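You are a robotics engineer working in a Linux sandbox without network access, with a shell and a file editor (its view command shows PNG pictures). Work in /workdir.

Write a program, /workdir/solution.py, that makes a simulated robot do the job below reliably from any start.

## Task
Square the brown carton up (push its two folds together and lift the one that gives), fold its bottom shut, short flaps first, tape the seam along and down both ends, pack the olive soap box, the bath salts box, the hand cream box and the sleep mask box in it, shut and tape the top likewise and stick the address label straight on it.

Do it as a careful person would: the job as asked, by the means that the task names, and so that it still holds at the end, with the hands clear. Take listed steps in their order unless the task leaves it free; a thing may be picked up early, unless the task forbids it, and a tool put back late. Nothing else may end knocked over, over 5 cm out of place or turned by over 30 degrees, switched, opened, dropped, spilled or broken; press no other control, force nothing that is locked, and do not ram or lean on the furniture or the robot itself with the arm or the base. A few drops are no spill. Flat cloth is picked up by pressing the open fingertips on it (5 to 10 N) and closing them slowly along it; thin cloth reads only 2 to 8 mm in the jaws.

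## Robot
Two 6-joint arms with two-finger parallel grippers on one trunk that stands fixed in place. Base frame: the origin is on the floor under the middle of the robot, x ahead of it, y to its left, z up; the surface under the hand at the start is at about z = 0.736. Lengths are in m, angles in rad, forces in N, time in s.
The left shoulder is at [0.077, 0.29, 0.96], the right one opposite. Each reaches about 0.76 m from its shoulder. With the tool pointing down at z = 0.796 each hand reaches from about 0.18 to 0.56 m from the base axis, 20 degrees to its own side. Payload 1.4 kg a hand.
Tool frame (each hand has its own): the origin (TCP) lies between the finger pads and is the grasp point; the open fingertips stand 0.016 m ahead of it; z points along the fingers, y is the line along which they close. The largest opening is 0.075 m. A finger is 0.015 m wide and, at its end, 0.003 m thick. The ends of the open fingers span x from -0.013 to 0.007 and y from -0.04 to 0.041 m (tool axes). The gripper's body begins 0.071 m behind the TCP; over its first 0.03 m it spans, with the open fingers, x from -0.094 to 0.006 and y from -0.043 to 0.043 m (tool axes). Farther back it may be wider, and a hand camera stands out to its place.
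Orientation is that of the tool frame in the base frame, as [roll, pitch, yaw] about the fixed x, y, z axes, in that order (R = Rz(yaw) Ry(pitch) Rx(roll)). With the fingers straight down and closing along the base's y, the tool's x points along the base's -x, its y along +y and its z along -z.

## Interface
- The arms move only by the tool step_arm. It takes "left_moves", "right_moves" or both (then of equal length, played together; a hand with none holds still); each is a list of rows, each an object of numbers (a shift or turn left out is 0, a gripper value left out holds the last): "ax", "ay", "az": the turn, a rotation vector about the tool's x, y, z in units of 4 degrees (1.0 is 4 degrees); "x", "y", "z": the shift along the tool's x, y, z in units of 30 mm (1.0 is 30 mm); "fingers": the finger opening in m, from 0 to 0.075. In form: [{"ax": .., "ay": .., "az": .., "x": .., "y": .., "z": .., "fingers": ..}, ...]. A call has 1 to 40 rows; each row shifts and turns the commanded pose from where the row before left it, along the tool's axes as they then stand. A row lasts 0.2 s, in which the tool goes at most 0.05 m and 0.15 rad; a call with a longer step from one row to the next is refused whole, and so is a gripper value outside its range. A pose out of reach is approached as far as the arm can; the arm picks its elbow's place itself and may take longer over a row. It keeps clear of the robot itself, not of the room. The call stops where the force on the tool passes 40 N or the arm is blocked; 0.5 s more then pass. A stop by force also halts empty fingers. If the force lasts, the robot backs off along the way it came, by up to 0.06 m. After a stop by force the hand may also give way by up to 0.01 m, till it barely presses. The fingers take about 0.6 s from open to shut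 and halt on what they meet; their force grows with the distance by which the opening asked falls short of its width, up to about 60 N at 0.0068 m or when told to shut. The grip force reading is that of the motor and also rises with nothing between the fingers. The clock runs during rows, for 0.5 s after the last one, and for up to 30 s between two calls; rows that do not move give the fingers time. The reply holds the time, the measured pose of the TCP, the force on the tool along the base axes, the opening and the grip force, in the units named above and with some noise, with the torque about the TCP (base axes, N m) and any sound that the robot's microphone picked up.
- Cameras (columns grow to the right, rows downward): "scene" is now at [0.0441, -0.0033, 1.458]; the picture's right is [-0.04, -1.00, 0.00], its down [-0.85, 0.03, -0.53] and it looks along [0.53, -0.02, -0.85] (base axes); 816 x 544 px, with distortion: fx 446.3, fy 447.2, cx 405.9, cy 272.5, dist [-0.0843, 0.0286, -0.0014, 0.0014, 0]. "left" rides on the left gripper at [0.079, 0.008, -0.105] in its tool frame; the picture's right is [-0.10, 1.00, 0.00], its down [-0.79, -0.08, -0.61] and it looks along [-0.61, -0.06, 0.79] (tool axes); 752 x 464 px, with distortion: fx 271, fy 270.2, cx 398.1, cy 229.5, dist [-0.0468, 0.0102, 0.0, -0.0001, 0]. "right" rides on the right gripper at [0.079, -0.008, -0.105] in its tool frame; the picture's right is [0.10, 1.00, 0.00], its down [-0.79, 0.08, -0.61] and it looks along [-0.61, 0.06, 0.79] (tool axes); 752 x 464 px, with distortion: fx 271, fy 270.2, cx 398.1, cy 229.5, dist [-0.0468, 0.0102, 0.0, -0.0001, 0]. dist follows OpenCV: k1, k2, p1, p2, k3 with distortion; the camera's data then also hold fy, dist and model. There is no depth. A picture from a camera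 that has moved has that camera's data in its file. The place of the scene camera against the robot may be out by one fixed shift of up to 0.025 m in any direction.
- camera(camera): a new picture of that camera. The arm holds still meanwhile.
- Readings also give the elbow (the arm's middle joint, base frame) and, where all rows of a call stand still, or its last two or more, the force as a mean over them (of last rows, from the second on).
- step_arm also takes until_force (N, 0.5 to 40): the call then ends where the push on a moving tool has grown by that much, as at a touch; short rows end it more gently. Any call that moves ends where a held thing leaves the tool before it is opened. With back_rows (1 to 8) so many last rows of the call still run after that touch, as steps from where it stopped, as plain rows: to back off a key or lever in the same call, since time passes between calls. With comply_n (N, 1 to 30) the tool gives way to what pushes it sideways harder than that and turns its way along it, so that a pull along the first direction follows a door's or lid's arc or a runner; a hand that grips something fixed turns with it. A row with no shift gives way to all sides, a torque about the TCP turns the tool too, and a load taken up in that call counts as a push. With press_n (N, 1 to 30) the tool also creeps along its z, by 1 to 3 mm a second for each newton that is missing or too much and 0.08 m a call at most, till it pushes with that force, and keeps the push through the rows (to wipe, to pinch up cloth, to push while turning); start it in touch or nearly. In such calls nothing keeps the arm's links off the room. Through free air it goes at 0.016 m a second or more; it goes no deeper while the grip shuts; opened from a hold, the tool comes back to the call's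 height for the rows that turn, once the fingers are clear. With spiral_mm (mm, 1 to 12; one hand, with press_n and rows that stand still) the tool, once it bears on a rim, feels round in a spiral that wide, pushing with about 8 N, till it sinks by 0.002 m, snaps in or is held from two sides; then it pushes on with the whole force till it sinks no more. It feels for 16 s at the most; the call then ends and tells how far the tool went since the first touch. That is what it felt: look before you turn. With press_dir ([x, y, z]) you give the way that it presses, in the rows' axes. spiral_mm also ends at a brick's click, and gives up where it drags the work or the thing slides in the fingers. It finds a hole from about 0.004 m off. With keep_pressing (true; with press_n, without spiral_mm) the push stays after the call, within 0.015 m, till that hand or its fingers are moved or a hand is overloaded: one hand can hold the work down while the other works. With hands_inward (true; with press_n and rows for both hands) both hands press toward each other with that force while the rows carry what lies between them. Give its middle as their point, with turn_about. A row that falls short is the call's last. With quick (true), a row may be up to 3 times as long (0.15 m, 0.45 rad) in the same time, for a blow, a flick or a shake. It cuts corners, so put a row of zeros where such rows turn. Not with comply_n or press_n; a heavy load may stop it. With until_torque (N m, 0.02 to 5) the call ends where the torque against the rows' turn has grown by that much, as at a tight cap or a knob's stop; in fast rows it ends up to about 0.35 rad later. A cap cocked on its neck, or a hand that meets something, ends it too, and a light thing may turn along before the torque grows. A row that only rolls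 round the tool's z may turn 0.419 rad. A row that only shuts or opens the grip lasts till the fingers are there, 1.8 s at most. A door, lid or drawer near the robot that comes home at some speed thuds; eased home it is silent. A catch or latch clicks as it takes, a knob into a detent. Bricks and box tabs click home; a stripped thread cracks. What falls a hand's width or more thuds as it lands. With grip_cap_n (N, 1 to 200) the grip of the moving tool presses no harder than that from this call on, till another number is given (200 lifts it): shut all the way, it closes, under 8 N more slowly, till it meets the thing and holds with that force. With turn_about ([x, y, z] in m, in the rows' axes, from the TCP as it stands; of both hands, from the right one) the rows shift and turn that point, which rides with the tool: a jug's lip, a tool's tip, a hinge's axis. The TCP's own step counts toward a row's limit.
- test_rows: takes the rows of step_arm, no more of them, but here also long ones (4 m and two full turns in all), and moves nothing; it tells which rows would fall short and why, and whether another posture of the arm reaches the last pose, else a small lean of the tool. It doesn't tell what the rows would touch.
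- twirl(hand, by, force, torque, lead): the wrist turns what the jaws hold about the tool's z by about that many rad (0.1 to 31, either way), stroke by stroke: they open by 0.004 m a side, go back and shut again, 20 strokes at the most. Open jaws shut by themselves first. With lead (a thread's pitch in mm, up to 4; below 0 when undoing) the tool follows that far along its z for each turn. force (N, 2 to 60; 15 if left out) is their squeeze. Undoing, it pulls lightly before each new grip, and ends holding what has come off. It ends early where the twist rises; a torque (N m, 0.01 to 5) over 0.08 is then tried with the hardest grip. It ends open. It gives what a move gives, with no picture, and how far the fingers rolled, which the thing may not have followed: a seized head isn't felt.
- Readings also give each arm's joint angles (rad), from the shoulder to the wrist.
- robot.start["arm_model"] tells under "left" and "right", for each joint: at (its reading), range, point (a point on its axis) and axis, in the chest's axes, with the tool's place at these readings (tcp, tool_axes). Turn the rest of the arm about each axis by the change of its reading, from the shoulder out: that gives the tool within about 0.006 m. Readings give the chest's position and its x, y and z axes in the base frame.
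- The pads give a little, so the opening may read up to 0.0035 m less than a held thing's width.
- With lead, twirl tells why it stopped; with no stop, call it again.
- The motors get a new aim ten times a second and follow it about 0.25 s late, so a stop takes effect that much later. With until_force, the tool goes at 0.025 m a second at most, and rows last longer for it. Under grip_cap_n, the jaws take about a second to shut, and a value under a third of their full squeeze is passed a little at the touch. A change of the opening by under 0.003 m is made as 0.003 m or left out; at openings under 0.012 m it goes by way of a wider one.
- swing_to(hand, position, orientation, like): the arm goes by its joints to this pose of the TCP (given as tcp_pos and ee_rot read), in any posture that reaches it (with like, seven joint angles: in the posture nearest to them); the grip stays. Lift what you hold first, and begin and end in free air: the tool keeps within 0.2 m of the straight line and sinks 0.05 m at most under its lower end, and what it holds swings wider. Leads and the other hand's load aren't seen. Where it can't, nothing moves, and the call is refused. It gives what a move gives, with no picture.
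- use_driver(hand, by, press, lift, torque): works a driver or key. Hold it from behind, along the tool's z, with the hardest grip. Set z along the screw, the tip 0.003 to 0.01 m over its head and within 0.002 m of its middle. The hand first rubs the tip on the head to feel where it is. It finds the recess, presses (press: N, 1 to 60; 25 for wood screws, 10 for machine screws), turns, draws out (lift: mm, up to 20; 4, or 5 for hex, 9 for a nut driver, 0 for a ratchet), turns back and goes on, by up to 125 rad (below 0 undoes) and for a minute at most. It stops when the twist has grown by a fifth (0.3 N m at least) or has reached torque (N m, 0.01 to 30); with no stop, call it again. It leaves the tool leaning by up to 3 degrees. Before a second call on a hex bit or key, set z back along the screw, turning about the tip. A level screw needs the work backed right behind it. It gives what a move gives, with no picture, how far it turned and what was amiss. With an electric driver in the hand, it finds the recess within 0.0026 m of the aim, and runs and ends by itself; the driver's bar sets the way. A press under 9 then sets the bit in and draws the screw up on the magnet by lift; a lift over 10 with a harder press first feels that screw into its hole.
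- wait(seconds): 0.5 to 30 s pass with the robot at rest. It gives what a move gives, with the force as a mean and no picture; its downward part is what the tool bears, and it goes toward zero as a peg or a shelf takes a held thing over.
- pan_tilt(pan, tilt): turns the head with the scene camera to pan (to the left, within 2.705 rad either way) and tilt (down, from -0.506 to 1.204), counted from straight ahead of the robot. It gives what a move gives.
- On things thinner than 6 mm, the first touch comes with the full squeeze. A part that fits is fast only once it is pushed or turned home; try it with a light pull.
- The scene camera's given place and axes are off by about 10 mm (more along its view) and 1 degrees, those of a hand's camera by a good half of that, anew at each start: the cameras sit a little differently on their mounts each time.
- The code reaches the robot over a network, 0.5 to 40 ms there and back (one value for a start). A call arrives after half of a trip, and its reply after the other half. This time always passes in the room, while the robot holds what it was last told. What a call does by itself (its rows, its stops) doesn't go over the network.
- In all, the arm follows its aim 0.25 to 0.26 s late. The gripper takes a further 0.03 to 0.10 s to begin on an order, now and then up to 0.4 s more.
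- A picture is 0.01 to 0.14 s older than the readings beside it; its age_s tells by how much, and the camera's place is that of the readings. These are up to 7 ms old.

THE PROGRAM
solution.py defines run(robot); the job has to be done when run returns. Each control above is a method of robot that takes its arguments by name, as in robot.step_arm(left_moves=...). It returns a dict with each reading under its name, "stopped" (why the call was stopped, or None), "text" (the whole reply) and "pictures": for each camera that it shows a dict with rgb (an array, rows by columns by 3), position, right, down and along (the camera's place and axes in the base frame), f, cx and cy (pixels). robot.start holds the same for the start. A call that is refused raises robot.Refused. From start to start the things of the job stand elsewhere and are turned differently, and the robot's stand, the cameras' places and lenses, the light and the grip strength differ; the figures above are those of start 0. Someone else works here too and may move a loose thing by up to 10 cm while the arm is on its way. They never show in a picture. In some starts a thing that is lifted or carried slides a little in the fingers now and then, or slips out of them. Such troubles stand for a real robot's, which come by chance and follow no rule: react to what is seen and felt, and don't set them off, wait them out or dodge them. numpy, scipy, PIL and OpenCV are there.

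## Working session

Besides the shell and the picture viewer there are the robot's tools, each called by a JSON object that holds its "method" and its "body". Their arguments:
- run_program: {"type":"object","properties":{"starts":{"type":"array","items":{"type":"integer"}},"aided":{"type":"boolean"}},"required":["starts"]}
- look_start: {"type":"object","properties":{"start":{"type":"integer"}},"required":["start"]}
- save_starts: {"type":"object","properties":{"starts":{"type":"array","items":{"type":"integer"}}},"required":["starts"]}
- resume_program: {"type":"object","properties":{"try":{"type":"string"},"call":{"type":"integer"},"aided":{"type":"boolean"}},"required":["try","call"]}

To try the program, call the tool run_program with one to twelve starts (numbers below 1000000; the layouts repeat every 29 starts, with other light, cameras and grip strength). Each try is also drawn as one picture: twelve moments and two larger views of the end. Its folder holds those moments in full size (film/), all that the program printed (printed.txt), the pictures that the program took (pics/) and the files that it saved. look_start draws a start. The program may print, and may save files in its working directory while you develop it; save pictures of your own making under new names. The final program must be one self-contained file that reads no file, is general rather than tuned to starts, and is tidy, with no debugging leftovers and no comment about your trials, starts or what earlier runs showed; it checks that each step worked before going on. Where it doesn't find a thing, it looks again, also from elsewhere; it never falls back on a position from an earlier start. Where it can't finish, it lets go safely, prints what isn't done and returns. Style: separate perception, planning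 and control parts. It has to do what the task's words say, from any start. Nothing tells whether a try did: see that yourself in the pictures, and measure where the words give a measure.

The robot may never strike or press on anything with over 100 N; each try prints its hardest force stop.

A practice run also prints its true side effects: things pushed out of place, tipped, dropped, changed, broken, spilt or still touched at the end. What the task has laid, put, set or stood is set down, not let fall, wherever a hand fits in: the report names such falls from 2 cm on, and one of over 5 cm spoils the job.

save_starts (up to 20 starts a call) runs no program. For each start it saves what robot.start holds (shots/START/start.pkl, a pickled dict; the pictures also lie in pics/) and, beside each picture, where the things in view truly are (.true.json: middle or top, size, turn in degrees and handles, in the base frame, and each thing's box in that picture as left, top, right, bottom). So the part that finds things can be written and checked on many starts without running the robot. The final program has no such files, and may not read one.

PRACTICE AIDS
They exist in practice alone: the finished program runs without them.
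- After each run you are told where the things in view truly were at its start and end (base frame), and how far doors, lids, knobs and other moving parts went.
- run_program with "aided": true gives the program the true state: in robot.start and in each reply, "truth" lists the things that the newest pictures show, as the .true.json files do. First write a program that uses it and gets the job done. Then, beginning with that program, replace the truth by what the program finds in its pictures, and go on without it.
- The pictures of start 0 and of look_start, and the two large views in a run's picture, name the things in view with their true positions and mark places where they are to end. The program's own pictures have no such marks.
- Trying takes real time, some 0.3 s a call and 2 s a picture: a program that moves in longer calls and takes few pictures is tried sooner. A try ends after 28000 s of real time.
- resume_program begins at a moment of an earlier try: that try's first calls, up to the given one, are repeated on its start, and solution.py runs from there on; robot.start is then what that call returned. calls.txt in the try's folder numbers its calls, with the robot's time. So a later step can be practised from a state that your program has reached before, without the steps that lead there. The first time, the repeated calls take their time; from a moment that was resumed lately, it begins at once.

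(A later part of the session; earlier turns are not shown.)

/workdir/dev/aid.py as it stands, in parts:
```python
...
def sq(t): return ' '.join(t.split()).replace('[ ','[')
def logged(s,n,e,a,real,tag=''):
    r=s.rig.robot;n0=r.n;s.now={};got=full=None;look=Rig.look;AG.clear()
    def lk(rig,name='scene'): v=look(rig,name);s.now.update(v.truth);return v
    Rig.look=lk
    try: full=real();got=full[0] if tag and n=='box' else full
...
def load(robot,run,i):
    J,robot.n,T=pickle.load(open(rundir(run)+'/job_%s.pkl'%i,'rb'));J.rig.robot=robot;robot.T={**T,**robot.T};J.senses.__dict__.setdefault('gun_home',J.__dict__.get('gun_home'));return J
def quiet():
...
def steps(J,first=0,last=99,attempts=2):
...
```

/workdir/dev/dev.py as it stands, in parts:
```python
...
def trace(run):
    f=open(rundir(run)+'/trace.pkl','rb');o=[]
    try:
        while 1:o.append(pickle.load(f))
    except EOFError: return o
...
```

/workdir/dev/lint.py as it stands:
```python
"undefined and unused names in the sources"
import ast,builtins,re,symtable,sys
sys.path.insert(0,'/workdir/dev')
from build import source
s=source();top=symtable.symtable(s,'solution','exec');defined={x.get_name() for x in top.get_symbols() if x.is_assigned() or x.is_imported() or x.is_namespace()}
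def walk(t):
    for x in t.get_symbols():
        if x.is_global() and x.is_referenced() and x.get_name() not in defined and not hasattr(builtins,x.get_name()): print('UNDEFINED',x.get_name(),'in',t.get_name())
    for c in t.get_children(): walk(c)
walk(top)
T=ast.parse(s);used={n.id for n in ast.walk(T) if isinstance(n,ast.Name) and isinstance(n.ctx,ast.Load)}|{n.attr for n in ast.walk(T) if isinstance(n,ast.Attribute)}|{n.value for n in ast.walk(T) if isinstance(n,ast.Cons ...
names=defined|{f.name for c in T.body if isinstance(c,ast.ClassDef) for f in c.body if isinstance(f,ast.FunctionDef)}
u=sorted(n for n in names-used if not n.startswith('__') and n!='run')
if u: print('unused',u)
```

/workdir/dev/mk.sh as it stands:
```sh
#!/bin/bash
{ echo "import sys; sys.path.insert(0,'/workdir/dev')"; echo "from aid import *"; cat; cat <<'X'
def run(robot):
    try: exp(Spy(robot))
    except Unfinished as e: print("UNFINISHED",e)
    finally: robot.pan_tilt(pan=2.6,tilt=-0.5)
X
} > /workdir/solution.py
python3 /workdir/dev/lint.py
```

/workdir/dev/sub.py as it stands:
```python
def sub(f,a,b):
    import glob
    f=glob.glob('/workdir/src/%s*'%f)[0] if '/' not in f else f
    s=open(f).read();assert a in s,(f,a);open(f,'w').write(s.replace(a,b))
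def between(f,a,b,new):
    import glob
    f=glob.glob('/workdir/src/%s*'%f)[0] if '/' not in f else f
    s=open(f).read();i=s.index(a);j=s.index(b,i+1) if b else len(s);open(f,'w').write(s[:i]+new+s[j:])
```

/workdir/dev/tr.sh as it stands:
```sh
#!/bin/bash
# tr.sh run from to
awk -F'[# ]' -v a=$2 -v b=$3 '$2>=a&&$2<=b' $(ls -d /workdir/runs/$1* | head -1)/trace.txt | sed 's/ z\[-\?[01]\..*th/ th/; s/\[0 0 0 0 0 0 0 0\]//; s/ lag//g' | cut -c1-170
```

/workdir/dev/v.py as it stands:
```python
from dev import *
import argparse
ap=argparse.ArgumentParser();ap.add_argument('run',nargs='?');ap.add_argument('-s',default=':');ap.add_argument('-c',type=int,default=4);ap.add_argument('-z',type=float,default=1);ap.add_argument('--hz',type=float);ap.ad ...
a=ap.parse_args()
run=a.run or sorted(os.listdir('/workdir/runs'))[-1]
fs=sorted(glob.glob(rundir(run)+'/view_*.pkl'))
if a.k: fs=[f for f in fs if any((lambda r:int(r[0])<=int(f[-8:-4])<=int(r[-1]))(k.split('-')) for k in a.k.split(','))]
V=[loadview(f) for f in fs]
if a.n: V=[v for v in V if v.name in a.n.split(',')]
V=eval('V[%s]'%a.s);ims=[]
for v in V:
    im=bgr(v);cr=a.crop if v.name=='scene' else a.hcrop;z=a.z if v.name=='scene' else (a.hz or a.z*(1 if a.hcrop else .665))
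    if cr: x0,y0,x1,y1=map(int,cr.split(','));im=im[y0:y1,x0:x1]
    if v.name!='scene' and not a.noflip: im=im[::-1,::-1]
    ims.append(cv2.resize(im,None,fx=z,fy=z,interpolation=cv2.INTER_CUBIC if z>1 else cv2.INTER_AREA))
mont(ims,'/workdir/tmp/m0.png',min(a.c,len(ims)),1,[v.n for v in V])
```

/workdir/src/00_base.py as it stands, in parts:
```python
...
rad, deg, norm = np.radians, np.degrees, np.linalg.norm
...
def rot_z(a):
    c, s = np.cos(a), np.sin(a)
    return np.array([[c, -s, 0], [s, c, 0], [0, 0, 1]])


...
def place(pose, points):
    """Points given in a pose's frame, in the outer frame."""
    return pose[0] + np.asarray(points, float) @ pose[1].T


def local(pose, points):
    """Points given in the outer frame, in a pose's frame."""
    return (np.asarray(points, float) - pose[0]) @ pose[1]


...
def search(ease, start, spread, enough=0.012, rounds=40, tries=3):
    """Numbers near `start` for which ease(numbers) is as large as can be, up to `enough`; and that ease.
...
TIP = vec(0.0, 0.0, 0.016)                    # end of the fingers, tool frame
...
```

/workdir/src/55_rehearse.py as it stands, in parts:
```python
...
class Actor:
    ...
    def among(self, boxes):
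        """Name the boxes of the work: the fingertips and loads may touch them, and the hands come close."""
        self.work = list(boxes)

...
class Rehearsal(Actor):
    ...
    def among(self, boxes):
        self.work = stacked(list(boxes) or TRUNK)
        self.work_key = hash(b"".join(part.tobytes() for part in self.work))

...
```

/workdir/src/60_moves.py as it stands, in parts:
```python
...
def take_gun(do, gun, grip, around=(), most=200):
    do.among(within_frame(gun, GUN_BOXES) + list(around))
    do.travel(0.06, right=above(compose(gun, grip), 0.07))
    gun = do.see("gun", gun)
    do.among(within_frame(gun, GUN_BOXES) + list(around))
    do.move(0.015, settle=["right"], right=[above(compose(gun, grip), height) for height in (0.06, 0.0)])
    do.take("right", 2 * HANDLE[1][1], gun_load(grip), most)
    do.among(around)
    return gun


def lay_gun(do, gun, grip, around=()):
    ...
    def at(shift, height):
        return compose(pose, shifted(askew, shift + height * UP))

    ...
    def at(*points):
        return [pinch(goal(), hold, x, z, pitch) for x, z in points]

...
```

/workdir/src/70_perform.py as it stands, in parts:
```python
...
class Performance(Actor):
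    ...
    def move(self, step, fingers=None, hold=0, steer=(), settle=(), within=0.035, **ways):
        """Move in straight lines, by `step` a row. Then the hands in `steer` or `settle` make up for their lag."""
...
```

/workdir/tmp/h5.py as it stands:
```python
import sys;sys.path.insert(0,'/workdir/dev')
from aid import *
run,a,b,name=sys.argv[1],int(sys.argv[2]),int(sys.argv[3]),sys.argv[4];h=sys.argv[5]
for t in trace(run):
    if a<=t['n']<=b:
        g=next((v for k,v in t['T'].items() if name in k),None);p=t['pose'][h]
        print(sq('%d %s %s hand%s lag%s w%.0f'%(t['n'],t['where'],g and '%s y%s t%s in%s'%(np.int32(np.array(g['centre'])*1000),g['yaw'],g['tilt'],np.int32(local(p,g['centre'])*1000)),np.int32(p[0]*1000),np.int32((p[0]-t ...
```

```bash
cd /workdir && cat > tmp/e.py <<'E'
import sys;sys.path.insert(0,'/workdir/dev')
from sub import *
sub('60','''    do.among(around)
    do.move(0.02, **{hand: [at(0.8 * aside, 0.018), at(aside, 0.05)]})
''','''    do.among(around)
    do.move(0.0015, hold=2, **{hand: at(0, 0.007)})    # a box taken askew rocks square while the table still bears it
    do.move(0.012, **{hand: [at(0.8 * aside, 0.018), at(aside, 0.05)]})
''')
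E
python3 tmp/e.py; bash dev/mk.sh <<'E'
def exp(robot):
    quiet();steps(load(robot,'120_start1013','c449'),4,4,3)
E
```

```text
(no output)
```

{"method": "resume_program", "body": {"try": "120_start1013", "call": 449, "aided": true}}

```text
start 1013: the program ran to its end; ended at 875 s after 29 calls; force stops 0; side effects: none; picture: runs/121_start1013/film.png
truly, at the start (base frame, m): brown carton middle [0.491, -0.218, 0.735], turned -114.0 degrees; olive soap box middle [0.293, 0.009, 0.75], turned -36.0 degrees; brown carton inside top [0.45, -0.2, 0.817], turned -114.0 degrees; bath salts box middle [0.297, 0.198, 0.755], turned 178.0 degrees; hand cream box middle [0.438, 0.024, 0.75], turned -84.0 degrees; sleep mask box middle [0.428, 0.132, 0.747], turned 9.0 degrees; address label middle [0.547, 0.047, 0.809], turned -119.0 degrees; brown carton back bottom flap middle [0.343, -0.328, 0.745], turned to 0.0 degrees (shut 90.0, open 0.0); brown carton front bottom flap middle [0.407, -0.181, 0.735], turned to 0.0 degrees (shut 90.0, open 0.0); brown carton right bottom flap middle [0.335, -0.357, 0.738], turned to -0.0 degrees (shut 90.0, open 0.0); brown carton left bottom flap middle [0.422, -0.155, 0.742], turned to 0.0 degrees (shut 90.0, open 0.0); brown carton back wall middle [0.427, -0.364, 0.745], turned to 178.0 degrees (shut 90.0, open 0.0); twine spool middle [0.396, 0.257, 0.779], turned -91.0 degrees; brown carton left wall middle [0.503, -0.19, 0.742], turned to 2.0 degrees (shut 90.0, open 0.0); brown carton back top flap middle [0.511, -0.401, 0.745], turned to 0.0 degrees (shut 90.0, open 0.0); label feeder middle [0.57, 0.035, 0.771], turned -119.0 degrees
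truly, at the end (base frame, m): brown carton middle [0.484, -0.211, 0.786], turned -99.0 degrees; olive soap box middle [0.454, -0.165, 0.757], turned 83.0 degrees; bath salts box middle [0.297, 0.198, 0.755], turned 178.0 degrees; hand cream box middle [0.438, 0.024, 0.75], turned -84.0 degrees; sleep mask box middle [0.428, 0.132, 0.747], turned 9.0 degrees; address label middle [0.547, 0.047, 0.809], turned -119.0 degrees; brown carton right top flap middle [0.386, -0.308, 0.873], turned to 0.4 degrees (shut 90.0, open 0.0); red tape gun middle [0.464, -0.579, 0.762], turned 39.0 degrees; brown carton right wall middle [0.385, -0.309, 0.786], turned to 89.8 degrees (shut 90.0, open 0.0); brown carton back top flap middle [0.324, -0.185, 0.877], turned to 1.1 degrees (shut 90.0, open 0.0); brown carton front top flap middle [0.485, -0.211, 0.877], turned to -0.2 degrees (shut 90.0, open 0.0); brown carton right bottom flap middle [0.392, -0.268, 0.739], turned to 89.9 degrees (shut 90.0, open 0.0); brown carton back wall middle [0.323, -0.185, 0.786], turned to 90.2 degrees (shut 90.0, open 0.0); note pad middle [0.361, -0.812, 0.739], turned -99.0 degrees; brown carton back bottom flap middle [0.363, -0.192, 0.735], turned to 90.2 degrees (shut 90.0, open 0.0); twine spool middle [0.396, 0.257, 0.779], turned -91.0 degrees
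truly, parts that move: brown carton back bottom flap turns from 90 (shut) to 0 (open) degrees: 0 at the start, -4.1 to 90.3 on the way, 90.2 at the end; brown carton front bottom flap turns from 90 (shut) to 0 (open) degrees: 0 at the start, -3.1 to 90.3 on the way, 90.2 at the end; brown carton right bottom flap turns from 90 (shut) to 0 (open) degrees: -0 at the start, -5.6 to 129.1 on the way, 89.9 at the end; brown carton left bottom flap turns from 90 (shut) to 0 (open) degrees: 0 at the start, -43.2 to 132.1 on the way, 89.9 at the end; brown carton back wall turns from 90 (shut) to 0 (open) degrees: 178 at the start, 47.6 to 178 on the way, 90.2 at the end; brown carton left wall turns from 90 (shut) to 0 (open) degrees: 2 at the start, 2 to 132.4 on the way, 89.8 at the end; brown carton back top flap turns from 90 (shut) to 0 (open) degrees: 0 at the start, -1 to 1.3 on the way, 1.1 at the end; brown carton left top flap turns from 90 (shut) to 0 (open) degrees: 0 at the start, -0.3 to 1.1 on the way, -0.3 at the end
```

```bash
cd /workdir && python3 tmp/h5.py 121_start1013 459 464 soap right; python3 tmp/h5.py 120_start1021 771 786 label left; bash dev/tr.sh 120_start1021 771 830 | grep -E "label d"
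```

```text
459 pick_box:653 [296 12 750] y-36.0 t0 in[-1 -1 11] hand[294 14 761] lag[2 0 4] w56
460 pick_box:655 [295 14 752] y-36.0 t4 in[-2 -2 14] hand[293 16 766] lag[1 1 2] w54
461 pick_box:656 [300 8 793] y-35.0 t5 in[-4 -1 12] hand[300 8 806] lag[0 0 0] w54
462 put_box:669 [430 -160 954] y80.0 t25 in[-3 0 10] hand[424 -159 963] lag[-1 0 -3] w54
463 put_box:669 [430 -161 956] y80.0 t25 in[-4 0 10] hand[423 -159 965] lag[-2 0 -1] w54
464 put_box:669 [432 -160 961] y80.0 t25 in[-3 0 9] hand[425 -158 969] lag[0 0 1] w54
772 take_label:752 [650 10 817] y-68.0 t0 in[-3 37 82] hand[562 -14 819] lag[0 0 -3] w36
773 take_label:752 [650 10 817] y-68.0 t0 in[-2 32 85] hand[562 -15 824] lag[0 -1 0] w36
776 take_label:754 [650 10 817] y-68.0 t0 in[-6 21 57] hand[590 -6 822] lag[-1 3 1] w36
777 take_label:754 [650 10 817] y-68.0 t0 in[0 23 58] hand[591 -11 820] lag[0 -1 0] w36
778 take_label:754 [650 10 817] y-68.0 t0 in[-2 28 53] hand[592 -9 814] lag[0 0 -6] w36
779 take_label:755 [650 10 821] y-68.0 t0 in[0 20 57] hand[593 -12 827] lag[0 -2 6] w9
780 take_label:755 [650 10 817] y-68.0 t0 in[0 15 55] hand[596 -9 827] lag[4 0 6] w34
781 perform:158 [650 10 817] y-68.0 t0 in[0 15 55] hand[596 -9 826] lag[0 0 0] w34
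782 perform:158 [650 10 817] y-68.0 t0 in[0 15 55] hand[596 -9 826] lag[0 0 0] w58
783 back_off:824 [650 10 817] y-68.0 t0 in[0 -15 121] hand[553 -26 883] lag[-1 -1 -5] w58
784 rest:37 [650 10 817] y-68.0 t0 in[127 -220 436] hand[421 210 1220] lag[1 0 0] w0
785 rest:37 [650 10 817] y-68.0 t0 in[127 -219 436] hand[421 210 1220] lag[1 0 0] w0
#775 label d[-6 -3 2] r[0 0 3] ERR d[-6 -3 -1] r[0 0 0]
#794 find label d[0 0 0] r[0 0 2] ERR d[0 0 -3] r[0 0 -1]
#799 label d[-4 -2 3] r[0 0 0] ERR d[-4 -2 0] r[0 0 -1]
#817 find label d[1 1 -1] r[0 0 1] ERR d[1 1 -3] r[0 0 0]
#821 label d[-3 -4 2] r[0 0 0] ERR d[-2 -3 -1] r[0 0 0]
```

```bash
cd /workdir && python3 - <<'E'
import sys;sys.path.insert(0,'/workdir/dev')
from aid import *
import re
for t in trace('120_start1021'):
    if t['n']>770 and t['where'].startswith('take_label:75') and t['where'][-1] in '45':
        p=t['pose']['left'];g=next((v for k,v in t['T'].items() if 'address' in k),None)
        L=(np.array([.650,.010,.817]),rot_z(rad(22)))
        m=re.search(r'left_grip_force: (\S+)',t['text']);j=re.search(r'left_joint angles: (.*)',t['text'])
        print(t['n'],t['where'][-3:],'tip',np.int32(local(L,place(p,TIP))*1000),'z',np.round(L[1].T@p[1][:,2],2),'w',t['w']['left'],m and m.group(1),j.group(1))
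E
rm -f tmp/m0.png; python3 dev/v.py 120_start1021 -k 774-775 -c 2; grep -n "FEEDER\|LABEL_HALF" src/05_things.py
```

```text
776 754 tip [-46   6  -1] z [ 0.9  -0.   -0.43] w 0.036 0.1 [0.777, 1.463, 0.0, 0.496, 0.508, 2.58, -0.878]
777 754 tip [-48   1  -3] z [ 0.9  -0.02 -0.43] w 0.036 0.1 [0.782, 1.499, 0.0, 0.422, 0.545, 2.569, -0.88]
778 754 tip [-46   3  -9] z [ 0.9  -0.02 -0.44] w 0.036 0.4 [0.775, 1.489, 0.0, 0.464, 0.511, 2.559, -0.89]
779 755 tip [-46   0   3] z [ 0.9  -0.02 -0.43] w 0.0086 39.1 [0.78, 1.478, 0.0, 0.449, 0.525, 2.567, -0.902]
780 755 tip [-42   1   3] z [ 0.9  -0.02 -0.43] w 0.0337 0.1 [0.773, 1.478, 0.0, 0.45, 0.515, 2.564, -0.902]
800 754 tip [-42   7   0] z [ 0.91 -0.05 -0.42] w 0.036 0.0 [0.768, 1.363, 0.0, 0.712, 0.33, 2.545, -0.955]
801 754 tip [-44   3  -2] z [ 0.9  -0.06 -0.43] w 0.036 0.1 [0.771, 1.368, 0.0, 0.709, 0.326, 2.529, -0.96]
802 755 tip [-43   4   1] z [ 0.91 -0.05 -0.41] w 0.0059 43.1 [0.773, 1.367, 0.0, 0.716, 0.305, 2.548, -0.972]
803 755 tip [-42   4  -4] z [ 0.9  -0.06 -0.42] w 0.031 0.0 [0.768, 1.367, 0.0, 0.728, 0.297, 2.529, -0.974]
822 754 tip [-40   5  -3] z [ 0.91 -0.05 -0.42] w 0.036 0.0 [0.766, 1.388, 0.0, 0.677, 0.339, 2.543, -0.962]
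823 754 tip [-44   0  -3] z [ 0.9  -0.06 -0.43] w 0.036 0.0 [0.773, 1.395, 0.0, 0.658, 0.356, 2.534, -0.958]
824 754 tip [-41   4 -10] z [ 0.9  -0.06 -0.43] w 0.036 0.0 [0.766, 1.395, 0.0, 0.684, 0.328, 2.527, -0.963]
825 755 tip [-38   2   0] z [ 0.91 -0.05 -0.4 ] w 0.0073 43.0 [0.766, 1.391, 0.0, 0.675, 0.302, 2.55, -0.983]
826 755 tip [-37   3  -3] z [ 0.91 -0.06 -0.42] w 0.0323 0.0 [0.763, 1.391, 0.0, 0.675, 0.316, 2.536, -0.976]
845 754 tip [-38   1  -1] z [ 0.87 -0.06 -0.5 ] w 0.036 0.1 [0.752, 1.445, 0.0, 0.478, 0.553, 2.464, -0.915]
846 754 tip [-43  -4  -3] z [ 0.86 -0.07 -0.51] w 0.036 0.0 [0.763, 1.477, 0.0, 0.414, 0.595, 2.454, -0.915]
847 754 tip [-40  -3  -4] z [ 0.86 -0.08 -0.51] w 0.036 0.6 [0.757, 1.485, 0.0, 0.396, 0.604, 2.445, -0.916]
848 755 tip [-47  -8   3] z [ 0.85 -0.09 -0.52] w 0.0096 31.3 [0.768, 1.475, 0.0, 0.375, 0.646, 2.438, -0.902]
849 755 tip [-40  -5   2] z [ 0.85 -0.08 -0.51] w 0.0347 0.1 [0.757, 1.47, 0.0, 0.401, 0.606, 2.44, -0.911]
869 754 tip [-39   5  -1] z [ 0.91 -0.04 -0.42] w 0.036 0.0 [0.763, 1.393, 0.0, 0.658, 0.353, 2.541, -0.953]
870 754 tip [-41   1  -3] z [ 0.9  -0.05 -0.42] w 0.036 0.1 [0.77, 1.417, 0.0, 0.609, 0.386, 2.541, -0.949]
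871 754 tip [-39   2  -4] z [ 0.9  -0.05 -0.43] w 0.036 0.2 [0.764, 1.415, 0.0, 0.613, 0.382, 2.532, -0.949]
872 755 tip [-38   3   0] z [ 0.91 -0.04 -0.41] w 0.0079 39.4 [0.764, 1.408, 0.0, 0.623, 0.367, 2.55, -0.96]
873 755 tip [-37   5  -3] z [ 0.9  -0.04 -0.43] w 0.033 0.1 [0.761, 1.408, 0.0, 0.63, 0.367, 2.538, -0.958]
893 754 tip [-43   5  -4] z [ 0.92 -0.03 -0.39] w 0.036 0.1 [0.775, 1.4, 0.0, 0.686, 0.295, 2.578, -0.967]
894 754 tip [-44   1  -2] z [ 0.92 -0.04 -0.4 ] w 0.036 0.1 [0.778, 1.424, 0.0, 0.618, 0.353, 2.576, -0.951]
895 754 tip [-41   5 -10] z [ 0.91 -0.03 -0.41] w 0.036 0.0 [0.771, 1.422, 0.0, 0.644, 0.333, 2.566, -0.963]
896 755 tip [-39   3   0] z [ 0.92 -0.04 -0.39] w 0.0073 45.0 [0.77, 1.41, 0.0, 0.644, 0.311, 2.576, -0.981]
897 755 tip [-38   4   0] z [ 0.92 -0.04 -0.39] w 0.032 0.0 [0.768, 1.41, 0.0, 0.644, 0.318, 2.571, -0.979]
111:LABEL_HALF = vec(0.057, 0.038, 0.0)           # x along the label, from its free end to its feeder
112:FEEDER = (vec(0.026, 0.0, -0.0375), np.eye(3)), vec(0.059, 0.06, 0.0375)
```

View /workdir/tmp/m0.png

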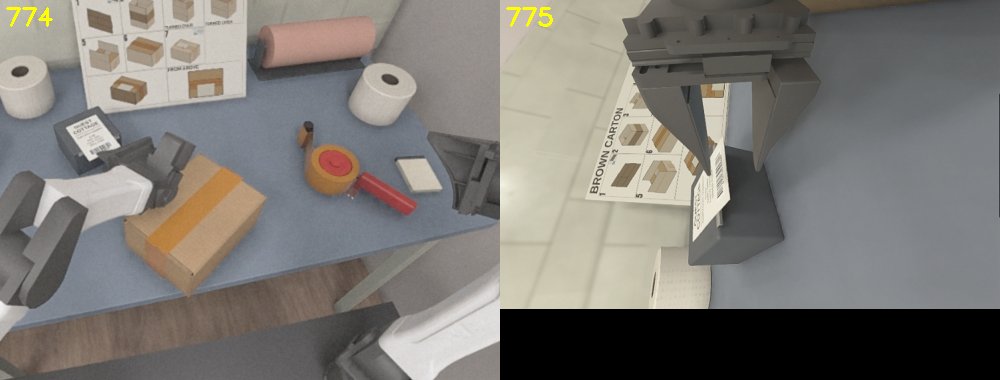

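```bash
cd /workdir && python3 - <<'E'
import sys,glob,os;sys.path.insert(0,'/workdir/dev')
from aid import *
import re
for d in sorted(glob.glob('runs/110_*')+glob.glob('runs/119_*')+glob.glob('runs/120_*')+glob.glob('runs/108_*')):
  run=os.path.basename(d)
  if not os.path.exists(d+'/trace.pkl'): continue
  T=trace(run)
  for i,t in enumerate(T):
    if i and t['where'].startswith('take_label') and T[i-1]['w']['left']>0.03 and t['w']['left']<0.02:
        p=t['pose']['left'];g=next((v for k,v in T[i-1]['T'].items() if 'address' in k),None);g2=next((v for k,v in t['T'].items() if 'address' in k),None)
        if not g: continue
        L=(np.array(g['centre']),rot_z(rad(g['yaw']+90)))
        m=re.search(r'left_grip_force: (\S+)',t['text']);j=re.search(r'left_joint angles: (.*)',t['text'])
        print(sq('%s %d tip%s->%s pitch%.0f w%.1f F%s dt%.1f dz%.0f el%s'%(run[:3]+run[9:],t['n'],np.int32(local(L,place(T[i-1]['pose']['left'],TIP))*1000),np.int32(local(L,place(p,TIP))*1000),deg(np.arcsin(-p[1][2,2])),t['w']['left']*1000,m.group(1),t['t']-T[i-1]['t'],(g2['centre'][2]-g['centre'][2])*1000,eval(j.group(1))[3])))
E
```

```text
108126 815 tip[-42 9 -9]->[-39 8 4] pitch22 w0.4 F15.9 dt6.7 dz7 el0.799
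108129 678 tip[-40 7 -7]->[-39 8 6] pitch22 w0.3 F53.4 dt3.1 dz8 el1.969
108133 747 tip[-43 4 -2]->[-42 4 7] pitch23 w0.5 F17.9 dt3.3 dz7 el1.829
108137 616 tip[-43 9 -4]->[-39 8 5] pitch23 w0.5 F7.0 dt6.7 dz8 el2.079
108143 672 tip[-41 4 -3]->[-37 2 5] pitch23 w0.4 F11.9 dt6.8 dz7 el2.311
108147 829 tip[-40 0 -4]->[-36 1 4] pitch23 w0.4 F9.0 dt6.8 dz8 el2.145
108173 731 tip[-42 1 -2]->[-41 1 7] pitch23 w0.2 F49.9 dt3.1 dz8 el1.614
108177 687 tip[-48 5 -3]->[-46 7 7] pitch25 w0.2 F60.1 dt3.3 dz8 el1.164
108208 790 tip[-41 15 -5]->[-37 12 5] pitch23 w0.8 F3.7 dt6.7 dz8 el1.906
110127 669 tip[-40 21 -5]->[-34 19 8] pitch22 w0.4 F60.1 dt3.3 dz10 el1.868
110128 919 tip[-44 15 -4]->[-40 16 6] pitch23 w0.5 F16.5 dt3.2 dz9 el1.415
110130 631 tip[-42 5 -5]->[-40 5 5] pitch22 w0.1 F53.8 dt3.4 dz7 el1.981
110131 736 tip[-42 17 -9]->[-39 17 5] pitch23 w0.6 F16.3 dt3.4 dz8 el1.216
110132 661 tip[-42 16 -5]->[-38 13 7] pitch22 w0.6 F14.2 dt6.7 dz10 el1.557
110145 763 tip[-42 3 0]->[-41 2 7] pitch23 w0.5 F26.0 dt3.3 dz8 el2.005
110146 674 tip[-43 4 -6]->[-38 6 7] pitch25 w0.2 F50.0 dt3.3 dz8 el2.375
110149 710 tip[-45 -1 0]->[-42 -3 8] pitch23 w0.2 F57.8 dt3.3 dz8 el1.73
110151 666 tip[-49 5 -7]->[-47 6 8] pitch24 w0.4 F17.4 dt3.4 dz8 el0.819
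110152 658 tip[-39 11 -2]->[-36 13 9] pitch29 w0.2 F45.4 dt3.4 dz10 el2.536
110182 633 tip[-42 9 -3]->[-38 7 5] pitch23 w0.4 F21.0 dt3.1 dz7 el2.073
1191005 622 tip[-41 5 -3]->[-40 5 6] pitch23 w0.2 F52.0 dt3.4 dz8 el2.101
1191008 663 tip[-42 4 -3]->[-38 1 6] pitch23 w0.4 F13.9 dt6.8 dz8 el2.218
1191009 822 tip[-42 4 -3]->[-37 1 7] pitch23 w0.3 F18.1 dt3.3 dz8 el1.929
1191011 644 tip[-42 1 -2]->[-40 1 6] pitch23 w0.4 F23.6 dt3.2 dz7 el1.822
1191012 648 tip[-45 4 -1]->[-39 0 8] pitch23 w0.4 F12.8 dt3.1 dz8 el2.093
1191017 780 tip[-39 3 -2]->[-36 2 4] pitch23 w0.6 F1.6 dt6.7 dz7 el2.142
1191034 639 tip[-45 1 -4]->[-42 0 8] pitch23 w0.2 F52.0 dt3.2 dz8 el2.087
1191089 722 tip[-49 5 2]->[-48 6 8] pitch23 w0.3 F13.2 dt6.7 dz9 el1.065
1201006 644 tip[-44 7 -3]->[-41 7 6] pitch23 w0.5 F24.8 dt3.1 dz9 el1.906
1201010 694 tip[-42 -1 0]->[-41 0 9] pitch23 w0.2 F57.8 dt3.1 dz10 el2.005
1201016 684 tip[-47 8 -4]->[-42 9 8] pitch24 w0.3 F50.0 dt2.9 dz8 el2.389
1201019 711 tip[-41 0 -3]->[-40 -1 7] pitch23 w0.2 F58.1 dt3.3 dz8 el1.698
1201020 766 tip[-41 14 -4]->[-37 13 5] pitch23 w0.7 F10.1 dt6.8 dz8 el1.888
1201021 779 tip[-46 3 -9]->[-46 0 3] pitch25 w8.6 F39.1 dt3.3 dz4 el0.449
1201021 802 tip[-44 3 -2]->[-43 4 1] pitch24 w5.9 F43.1 dt3.2 dz4 el0.716
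1201021 825 tip[-41 4 -10]->[-38 2 0] pitch24 w7.3 F43.0 dt3.2 dz4 el0.675
1201021 848 tip[-40 -3 -4]->[-47 -8 3] pitch31 w9.6 F31.3 dt3.1 dz6 el0.375
1201021 872 tip[-39 2 -4]->[-38 3 0] pitch24 w7.9 F39.4 dt3.2 dz4 el0.623
1201021 896 tip[-41 5 -10]->[-39 3 0] pitch23 w7.3 F45.0 dt3.1 dz3 el0.644
1201022 690 tip[-41 6 -2]->[-37 5 10] pitch29 w0.3 F14.8 dt6.8 dz10 el2.468
1201047 801 tip[-48 4 -1]->[-45 2 10] pitch27 w0.4 F25.4 dt3.1 dz9 el1.037
1201062 774 tip[-41 13 -6]->[-38 12 4] pitch23 w0.5 F13.8 dt6.7 dz8 el1.663
```

```bash
cd /workdir && python3 - <<'E'
import sys,glob,os;sys.path.insert(0,'/workdir/dev')
from aid import *
for run,ns in (('120_start1021',(778,779,802,825,848)),('120_start1019',(710,711))):
  for t in trace(run):
    if t['n'] in ns:
        print(t['n'],[(k[:7],v['centre'],v['yaw'],v['size'],v['tilt']) for k,v in t['T'].items() if 'label' in k])
        print('   ',[l for l in t['text'].split('\n') if l.startswith(('left_mean','left_moment'))], np.round(t['pose']['left'][1][2],2))
E
rm -f tmp/m0.png; python3 dev/v.py 120_start1021 -k 775-775,799-799 -c 2 --hcrop 250,150,470,420 --hz 2.6
```

```text
778 [('address', [0.65, 0.01, 0.817], -68.0, [0.076, 0.114, 0.0], 0), ('label f', [0.674, 0.02, 0.78], -68.0, [0.12, 0.118, 0.075], 0)]
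    ['left_moment: [-0.02, 0.0, 0.02]'] [ 0.    0.9  -0.44]
779 [('address', [0.65, 0.01, 0.821], -68.0, [0.076, 0.114, 0.0], 0), ('label f', [0.674, 0.02, 0.78], -68.0, [0.12, 0.118, 0.075], 0)]
    ['left_mean force: [-1.09, 0.39, -0.46]', 'left_moment: [0.47, -0.35, -0.02]'] [ 0.    0.9  -0.43]
802 [('address', [0.65, 0.01, 0.821], -68.0, [0.076, 0.114, 0.0], 0), ('label f', [0.674, 0.02, 0.78], -68.0, [0.12, 0.118, 0.075], 0)]
    ['left_mean force: [-1.3, 1.79, 1.08]', 'left_moment: [0.14, -0.41, -0.06]'] [ 0.    0.91 -0.41]
825 [('address', [0.65, 0.01, 0.821], -68.0, [0.076, 0.114, 0.0], 0), ('label f', [0.674, 0.02, 0.78], -68.0, [0.12, 0.118, 0.075], 0)]
    ['left_mean force: [0.12, -0.47, 0.14]', 'left_moment: [0.36, -0.46, 0.0]'] [-0.01  0.92 -0.4 ]
848 [('address', [0.651, 0.011, 0.823], -68.0, [0.076, 0.114, 0.0], 0), ('label f', [0.674, 0.02, 0.78], -68.0, [0.12, 0.118, 0.075], 0)]
    ['left_mean force: [-4.33, 0.01, -0.12]', 'left_moment: [0.03, -0.38, -0.01]'] [-0.    0.85 -0.52]
710 [('address', [0.582, 0.032, 0.814], -88.0, [0.076, 0.114, 0.0], 0), ('label f', [0.608, 0.033, 0.776], -88.0, [0.12, 0.118, 0.075], 0)]
    ['left_moment: [-0.05, -0.02, 0.05]'] [ 0.    0.91 -0.42]
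711 [('address', [0.584, 0.032, 0.822], -88.0, [0.076, 0.114, 0.0], 1), ('label f', [0.608, 0.033, 0.776], -88.0, [0.12, 0.118, 0.075], 0)]
    ['left_mean force: [-1.65, 0.3, 2.04]', 'left_moment: [0.36, -0.07, 0.35]'] [ 0.03  0.92 -0.39]
```

View /workdir/tmp/m0.png

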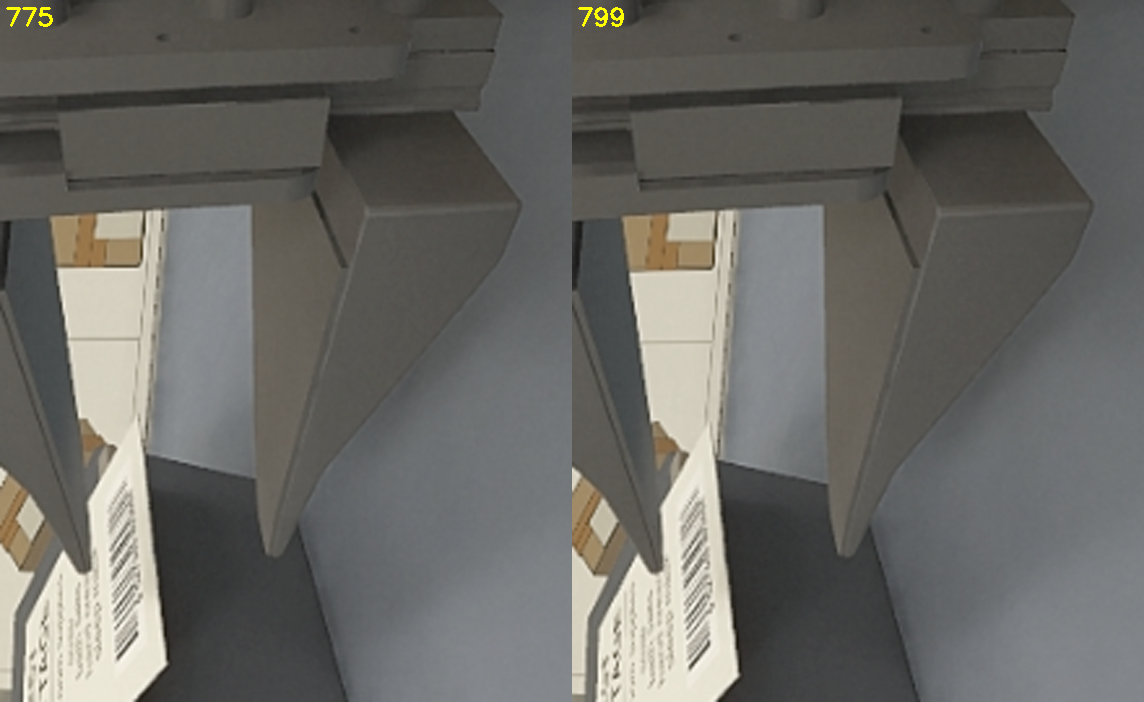

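```bash
cd /workdir && cat src/55_rehearse.py
```

```text
# ======================================================================================
# Planning: rehearsing a manoeuvre to find its free choices
# ======================================================================================
# A manoeuvre is a function of an actor, `do`. It is played many times on a Rehearsal, which only notes how much room
# the arms have, and then once on a Performance, which moves the robot.

WATCH = {"left": (vec(0.42, 0.21, 1.22), tool(-52, 66, 72)), "right": (vec(0.34, -0.51, 1.05), tool(30, 64, 204))}
ROOMY, TIGHT, HOPELESS = 0.012, 0.004, -0.035     # the room that is aimed at, that which will do, and that which is given up


class Actor:
    """What a manoeuvre tells about its circumstances, and the choices that were made for it."""

    def __init__(self, chosen):
        self.chosen, self.asked, self.stage, self.work = chosen, Counter(), 0, []

    def key(self, bounds):
        self.asked[bounds, self.stage] += 1
        return bounds + (self.asked[bounds, self.stage], self.stage)

    def choose(self, low, usual, high):
        """A number that the planner may pick."""
        return self.chosen.get(self.key((low, usual, high)), usual)

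    def among(self, boxes):
        """Name the boxes of the work: the fingertips and loads may touch them, and the hands come close."""
        self.work = list(boxes)

    def ahead(self, manoeuvre, *arguments):
        """Name a manoeuvre that is to follow, and must be left room."""

    def seat(self, hand):
        """Bring a hand that sets a box down to its aim."""

    def mind(self, *eases):
        """Name further distances that must be kept above 0."""

    def fit_in(self, pose, balls, feet=()):
        """Name a pose of the work in which its balls must be clear of the things and its feet on the table."""


class Rehearsal(Actor):
    """Plays a manoeuvre in the mind. `seen` holds what its first looks showed; what came before them is done with."""

    def __init__(self, space, chosen, seen, memory):
        super().__init__(chosen)
        self.space, self.seen, self.memory = space, list(seen), memory
        self.free, self.eases, self.own_count = [], [], None
        self.poses, self.widths, self.loads = dict(space.poses), dict(space.widths), dict(space.load)
        self.among([])

    def key(self, bounds):
        key = super().key(bounds)
        self.free += [key] * (not self.seen)
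        return key

    def among(self, boxes):
        self.work = stacked(list(boxes) or TRUNK)
        self.work_key = hash(b"".join(part.tobytes() for part in self.work))

    def see(self, sense, expected, *details):
        return self.seen.pop(0) if self.seen else expected

    def ahead(self, manoeuvre, *arguments):
        self.own_count, self.stage = self.own_count or len(self.eases), self.stage + 1
        self.rest(*HANDS)
        manoeuvre(self, *arguments)

    def room(self, hand, pose):
        """The room of an arm at a pose in several respects, and its posture there."""
        width, load, push = self.widths[hand], self.loads[hand], push_of(pose)
        key = hand, width, self.work_key, hash(b"".join(part.tobytes() for part in (*pose, load.balls)))
        if key not in self.memory:
            arm, held = self.space.arm[hand], len(load.balls)
            q = arm.joints(pose)
            (centres, radii), told = posture = self.space.posture(hand, q, width, load, push)
            margins = arm.margins(pose, arm.strain(q, load, push) if push.any() else 0.0)
            allowed = np.full(len(radii), ROOMY - TIGHT)
            allowed[:held + 2 * len(FINGER_BALLS)] = [ROOMY] * held + 2 * [1.0 if z > -0.02 else ROOMY for z in FINGER_BALLS[:, 2]]
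            gaps = (self.space.clearance(centres, radii), self.space.guard_room(hand, *told),
                    (centres[:, 2] - radii + allowed).min() - self.space.table.height, (box_gaps(self.work, centres) - radii + allowed).min())
            self.memory[key] = np.append(0.1 * margins, gaps), posture
        return self.memory[key]

    def reach(self, poses, parts=1):
        """Note the least room on the way to some poses, tried at so many points."""
        eases = []
        for part in range(0 if self.seen else parts, 0, -1):
            now = {hand: pose if part == parts else blend(self.poses[hand], pose, part / parts) for hand, pose in poses.items()}
            rooms = {hand: self.room(hand, pose) for hand, pose in {**self.poses, **now}.items()}
            eases.append(np.concatenate([rooms[hand][0] for hand in poses] + [[arms_apart(rooms["left"][1], rooms["right"][1])]]))
        self.eases += [np.min(eases, 0)] if eases else []
        self.poses.update(poses)

    def mind(self, *eases):
        self.eases += [] if self.seen else [vec(*eases)]

    def fit_in(self, pose, balls, feet=()):
        pose = above(pose, self.space.table.height + 0.02 - pose[0][2]) if len(feet) else pose
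        self.mind(self.space.clearance(place(pose, balls[:, :3]), balls[:, 3], sideways=len(feet) > 0),
                  *self.space.table.inset(place(pose, np.reshape(feet, (-1, 3)))))

    def travel(self, fingers=None, **poses):
        for hand, pose in poses.items():
            self.widths[hand] = self.widths[hand] if fingers is None else fingers
            self.reach({hand: pose})

    def rest(self, *hands):
        for hand in hands:
            self.poses[hand], self.widths[hand] = WATCH[hand], 0.0

    def move(self, step, fingers=None, hold=0, steer=(), settle=(), within=0.0, **ways):
        self.widths.update(fingers or {})
        ways = {hand: way if isinstance(way, list) else [way] for hand, way in ways.items()}
        for leg in range(max(map(len, ways.values()))):
            poses = {hand: way[min(leg, len(way) - 1)] for hand, way in ways.items()}
            self.reach(poses, 1 + int(max(norm(pose[0] - self.poses[hand][0]) for hand, pose in poses.items()) / 0.055))

    def grip(self, **openings):
        self.move(0.0, openings, **{hand: self.poses[hand] for hand in openings})

    def take(self, hand, thickness, load=Load(), most=200):
        self.widths[hand], self.loads[hand] = thickness, load

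    def bear(self, hand, load):
        self.loads[hand] = load

    def withdraw(self, hand, way):
        self.move(0.0, **{hand: way})

    def release(self, hand, by):
        self.loads[hand] = Load()
        self.grip(**{hand: min(self.widths[hand] + by, OPEN)})


class Plan:
    """A manoeuvre with the choices that give it the most room."""

    def __init__(self, space, manoeuvre, chosen=()):
        self.space, self.manoeuvre, self.chosen, self.seen, self.memory = space, manoeuvre, dict(chosen), [], {}

    def within(self, space):
        """The same plan among other things."""
        return Plan(space, self.manoeuvre, self.chosen)

    def varied(self, seed):
        """The plan with its choices changed a little at random, if that leaves it room."""
        rng, keys = np.random.default_rng(seed), self.rehearse().free
        others = (Plan(self.space, self.manoeuvre, {
            key: np.clip(rng.normal(self.chosen.get(key, key[1]), share * (key[2] - key[0])), key[0], key[2]) for key in keys})
            for share in np.linspace(0.25, 0.05, 20))
        least = min(self.ease(), TIGHT)
        return next((other for other in others if other.ease() >= least), self)

    def hints(self):
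        """The choices as the manoeuvre that follows asks for them."""
        return {**self.chosen, **{(*key[:-1], key[-1] - 1): value for key, value in self.chosen.items() if key[-1]}}

    def rehearse(self, chosen=()):
        rehearsal = Rehearsal(self.space, {**self.chosen, **dict(chosen)}, self.seen, self.memory)
        self.manoeuvre(rehearsal)
        return rehearsal

    def ease(self, with_following=True):
        """The least room in what is left to do; below 0 it fails."""
        rehearsal = self.rehearse()
        return min((eases.min() for eases in rehearsal.eases[:None if with_following else rehearsal.own_count]), default=ROOMY)

    def improve(self, attempt=0, rounds=25):
        """Improve the choices that are still open: from those so far; in later attempts after a leap in one, or in all at random."""
        keys = self.rehearse().free
        if not keys:
            return
        low, usual, high = np.array(keys)[:, :3].T

        def shortfalls(z):
            x = low + (z - 1) * (high - low)
            rehearsal = self.rehearse(zip(keys, x))
            eases, own = np.concatenate(rehearsal.eases), sum(map(len, rehearsal.eases[:rehearsal.own_count]))
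            lacks = (np.maximum(ROOMY - eases, 0) + 4 * np.maximum(TIGHT - eases, 0)) / ROOMY
            return np.r_[lacks[:own], 3 * np.arcsinh(lacks[own:] / 3), (x - usual) / (high - low)]

        now = 1 + np.clip((vec(*(self.chosen.get(key, key[1]) for key in keys)) - low) / (high - low), 0.01, 0.99)
        start, before = np.clip(now + np.random.default_rng(attempt).normal(0, 0.25 * min(attempt, 1), len(keys)), 1.01, 1.99), shortfalls(now)
        if attempt % 2:
            leaps = [np.where(one, end, now) for one in np.eye(len(keys)) for end in (1.1, 1.9)]
            start = min(leaps, key=lambda z: shortfalls(z) ** 2 @ np.where(before > 1, 1, 0.05))
        fit = least_squares(shortfalls, start, bounds=(1, 2), diff_step=0.003, ftol=0.01, xtol=0.001, max_nfev=rounds)
        if 2 * fit.cost < before @ before:
            self.chosen.update(zip(keys, low + (fit.x - 1) * (high - low)))
        self.memory.clear()


def best_plan(space, manoeuvres, attempts=1, wanted=TIGHT, hints=()):
    """The plan for one of some manoeuvres that has room enough, else for that with the most. Hints are earlier choices."""
    plans = [max((Plan(space, manoeuvre, chosen) for chosen in ({}, hints)), key=lambda plan: min(plan.ease(), wanted)) for manoeuvre in manoeuvres]
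    if not plans:
        raise Unfinished("there is no room for it")
    for attempt, plan in itertools.product(range(attempts), sorted(plans, key=lambda plan: -min(plan.ease(), -ROOMY))):
        if (HOPELESS if attempt else -np.inf) < plan.ease() < ROOMY:
            plan.improve(attempt)
        if plan.ease() > wanted:
            return plan
    return max(plans, key=Plan.ease)
```

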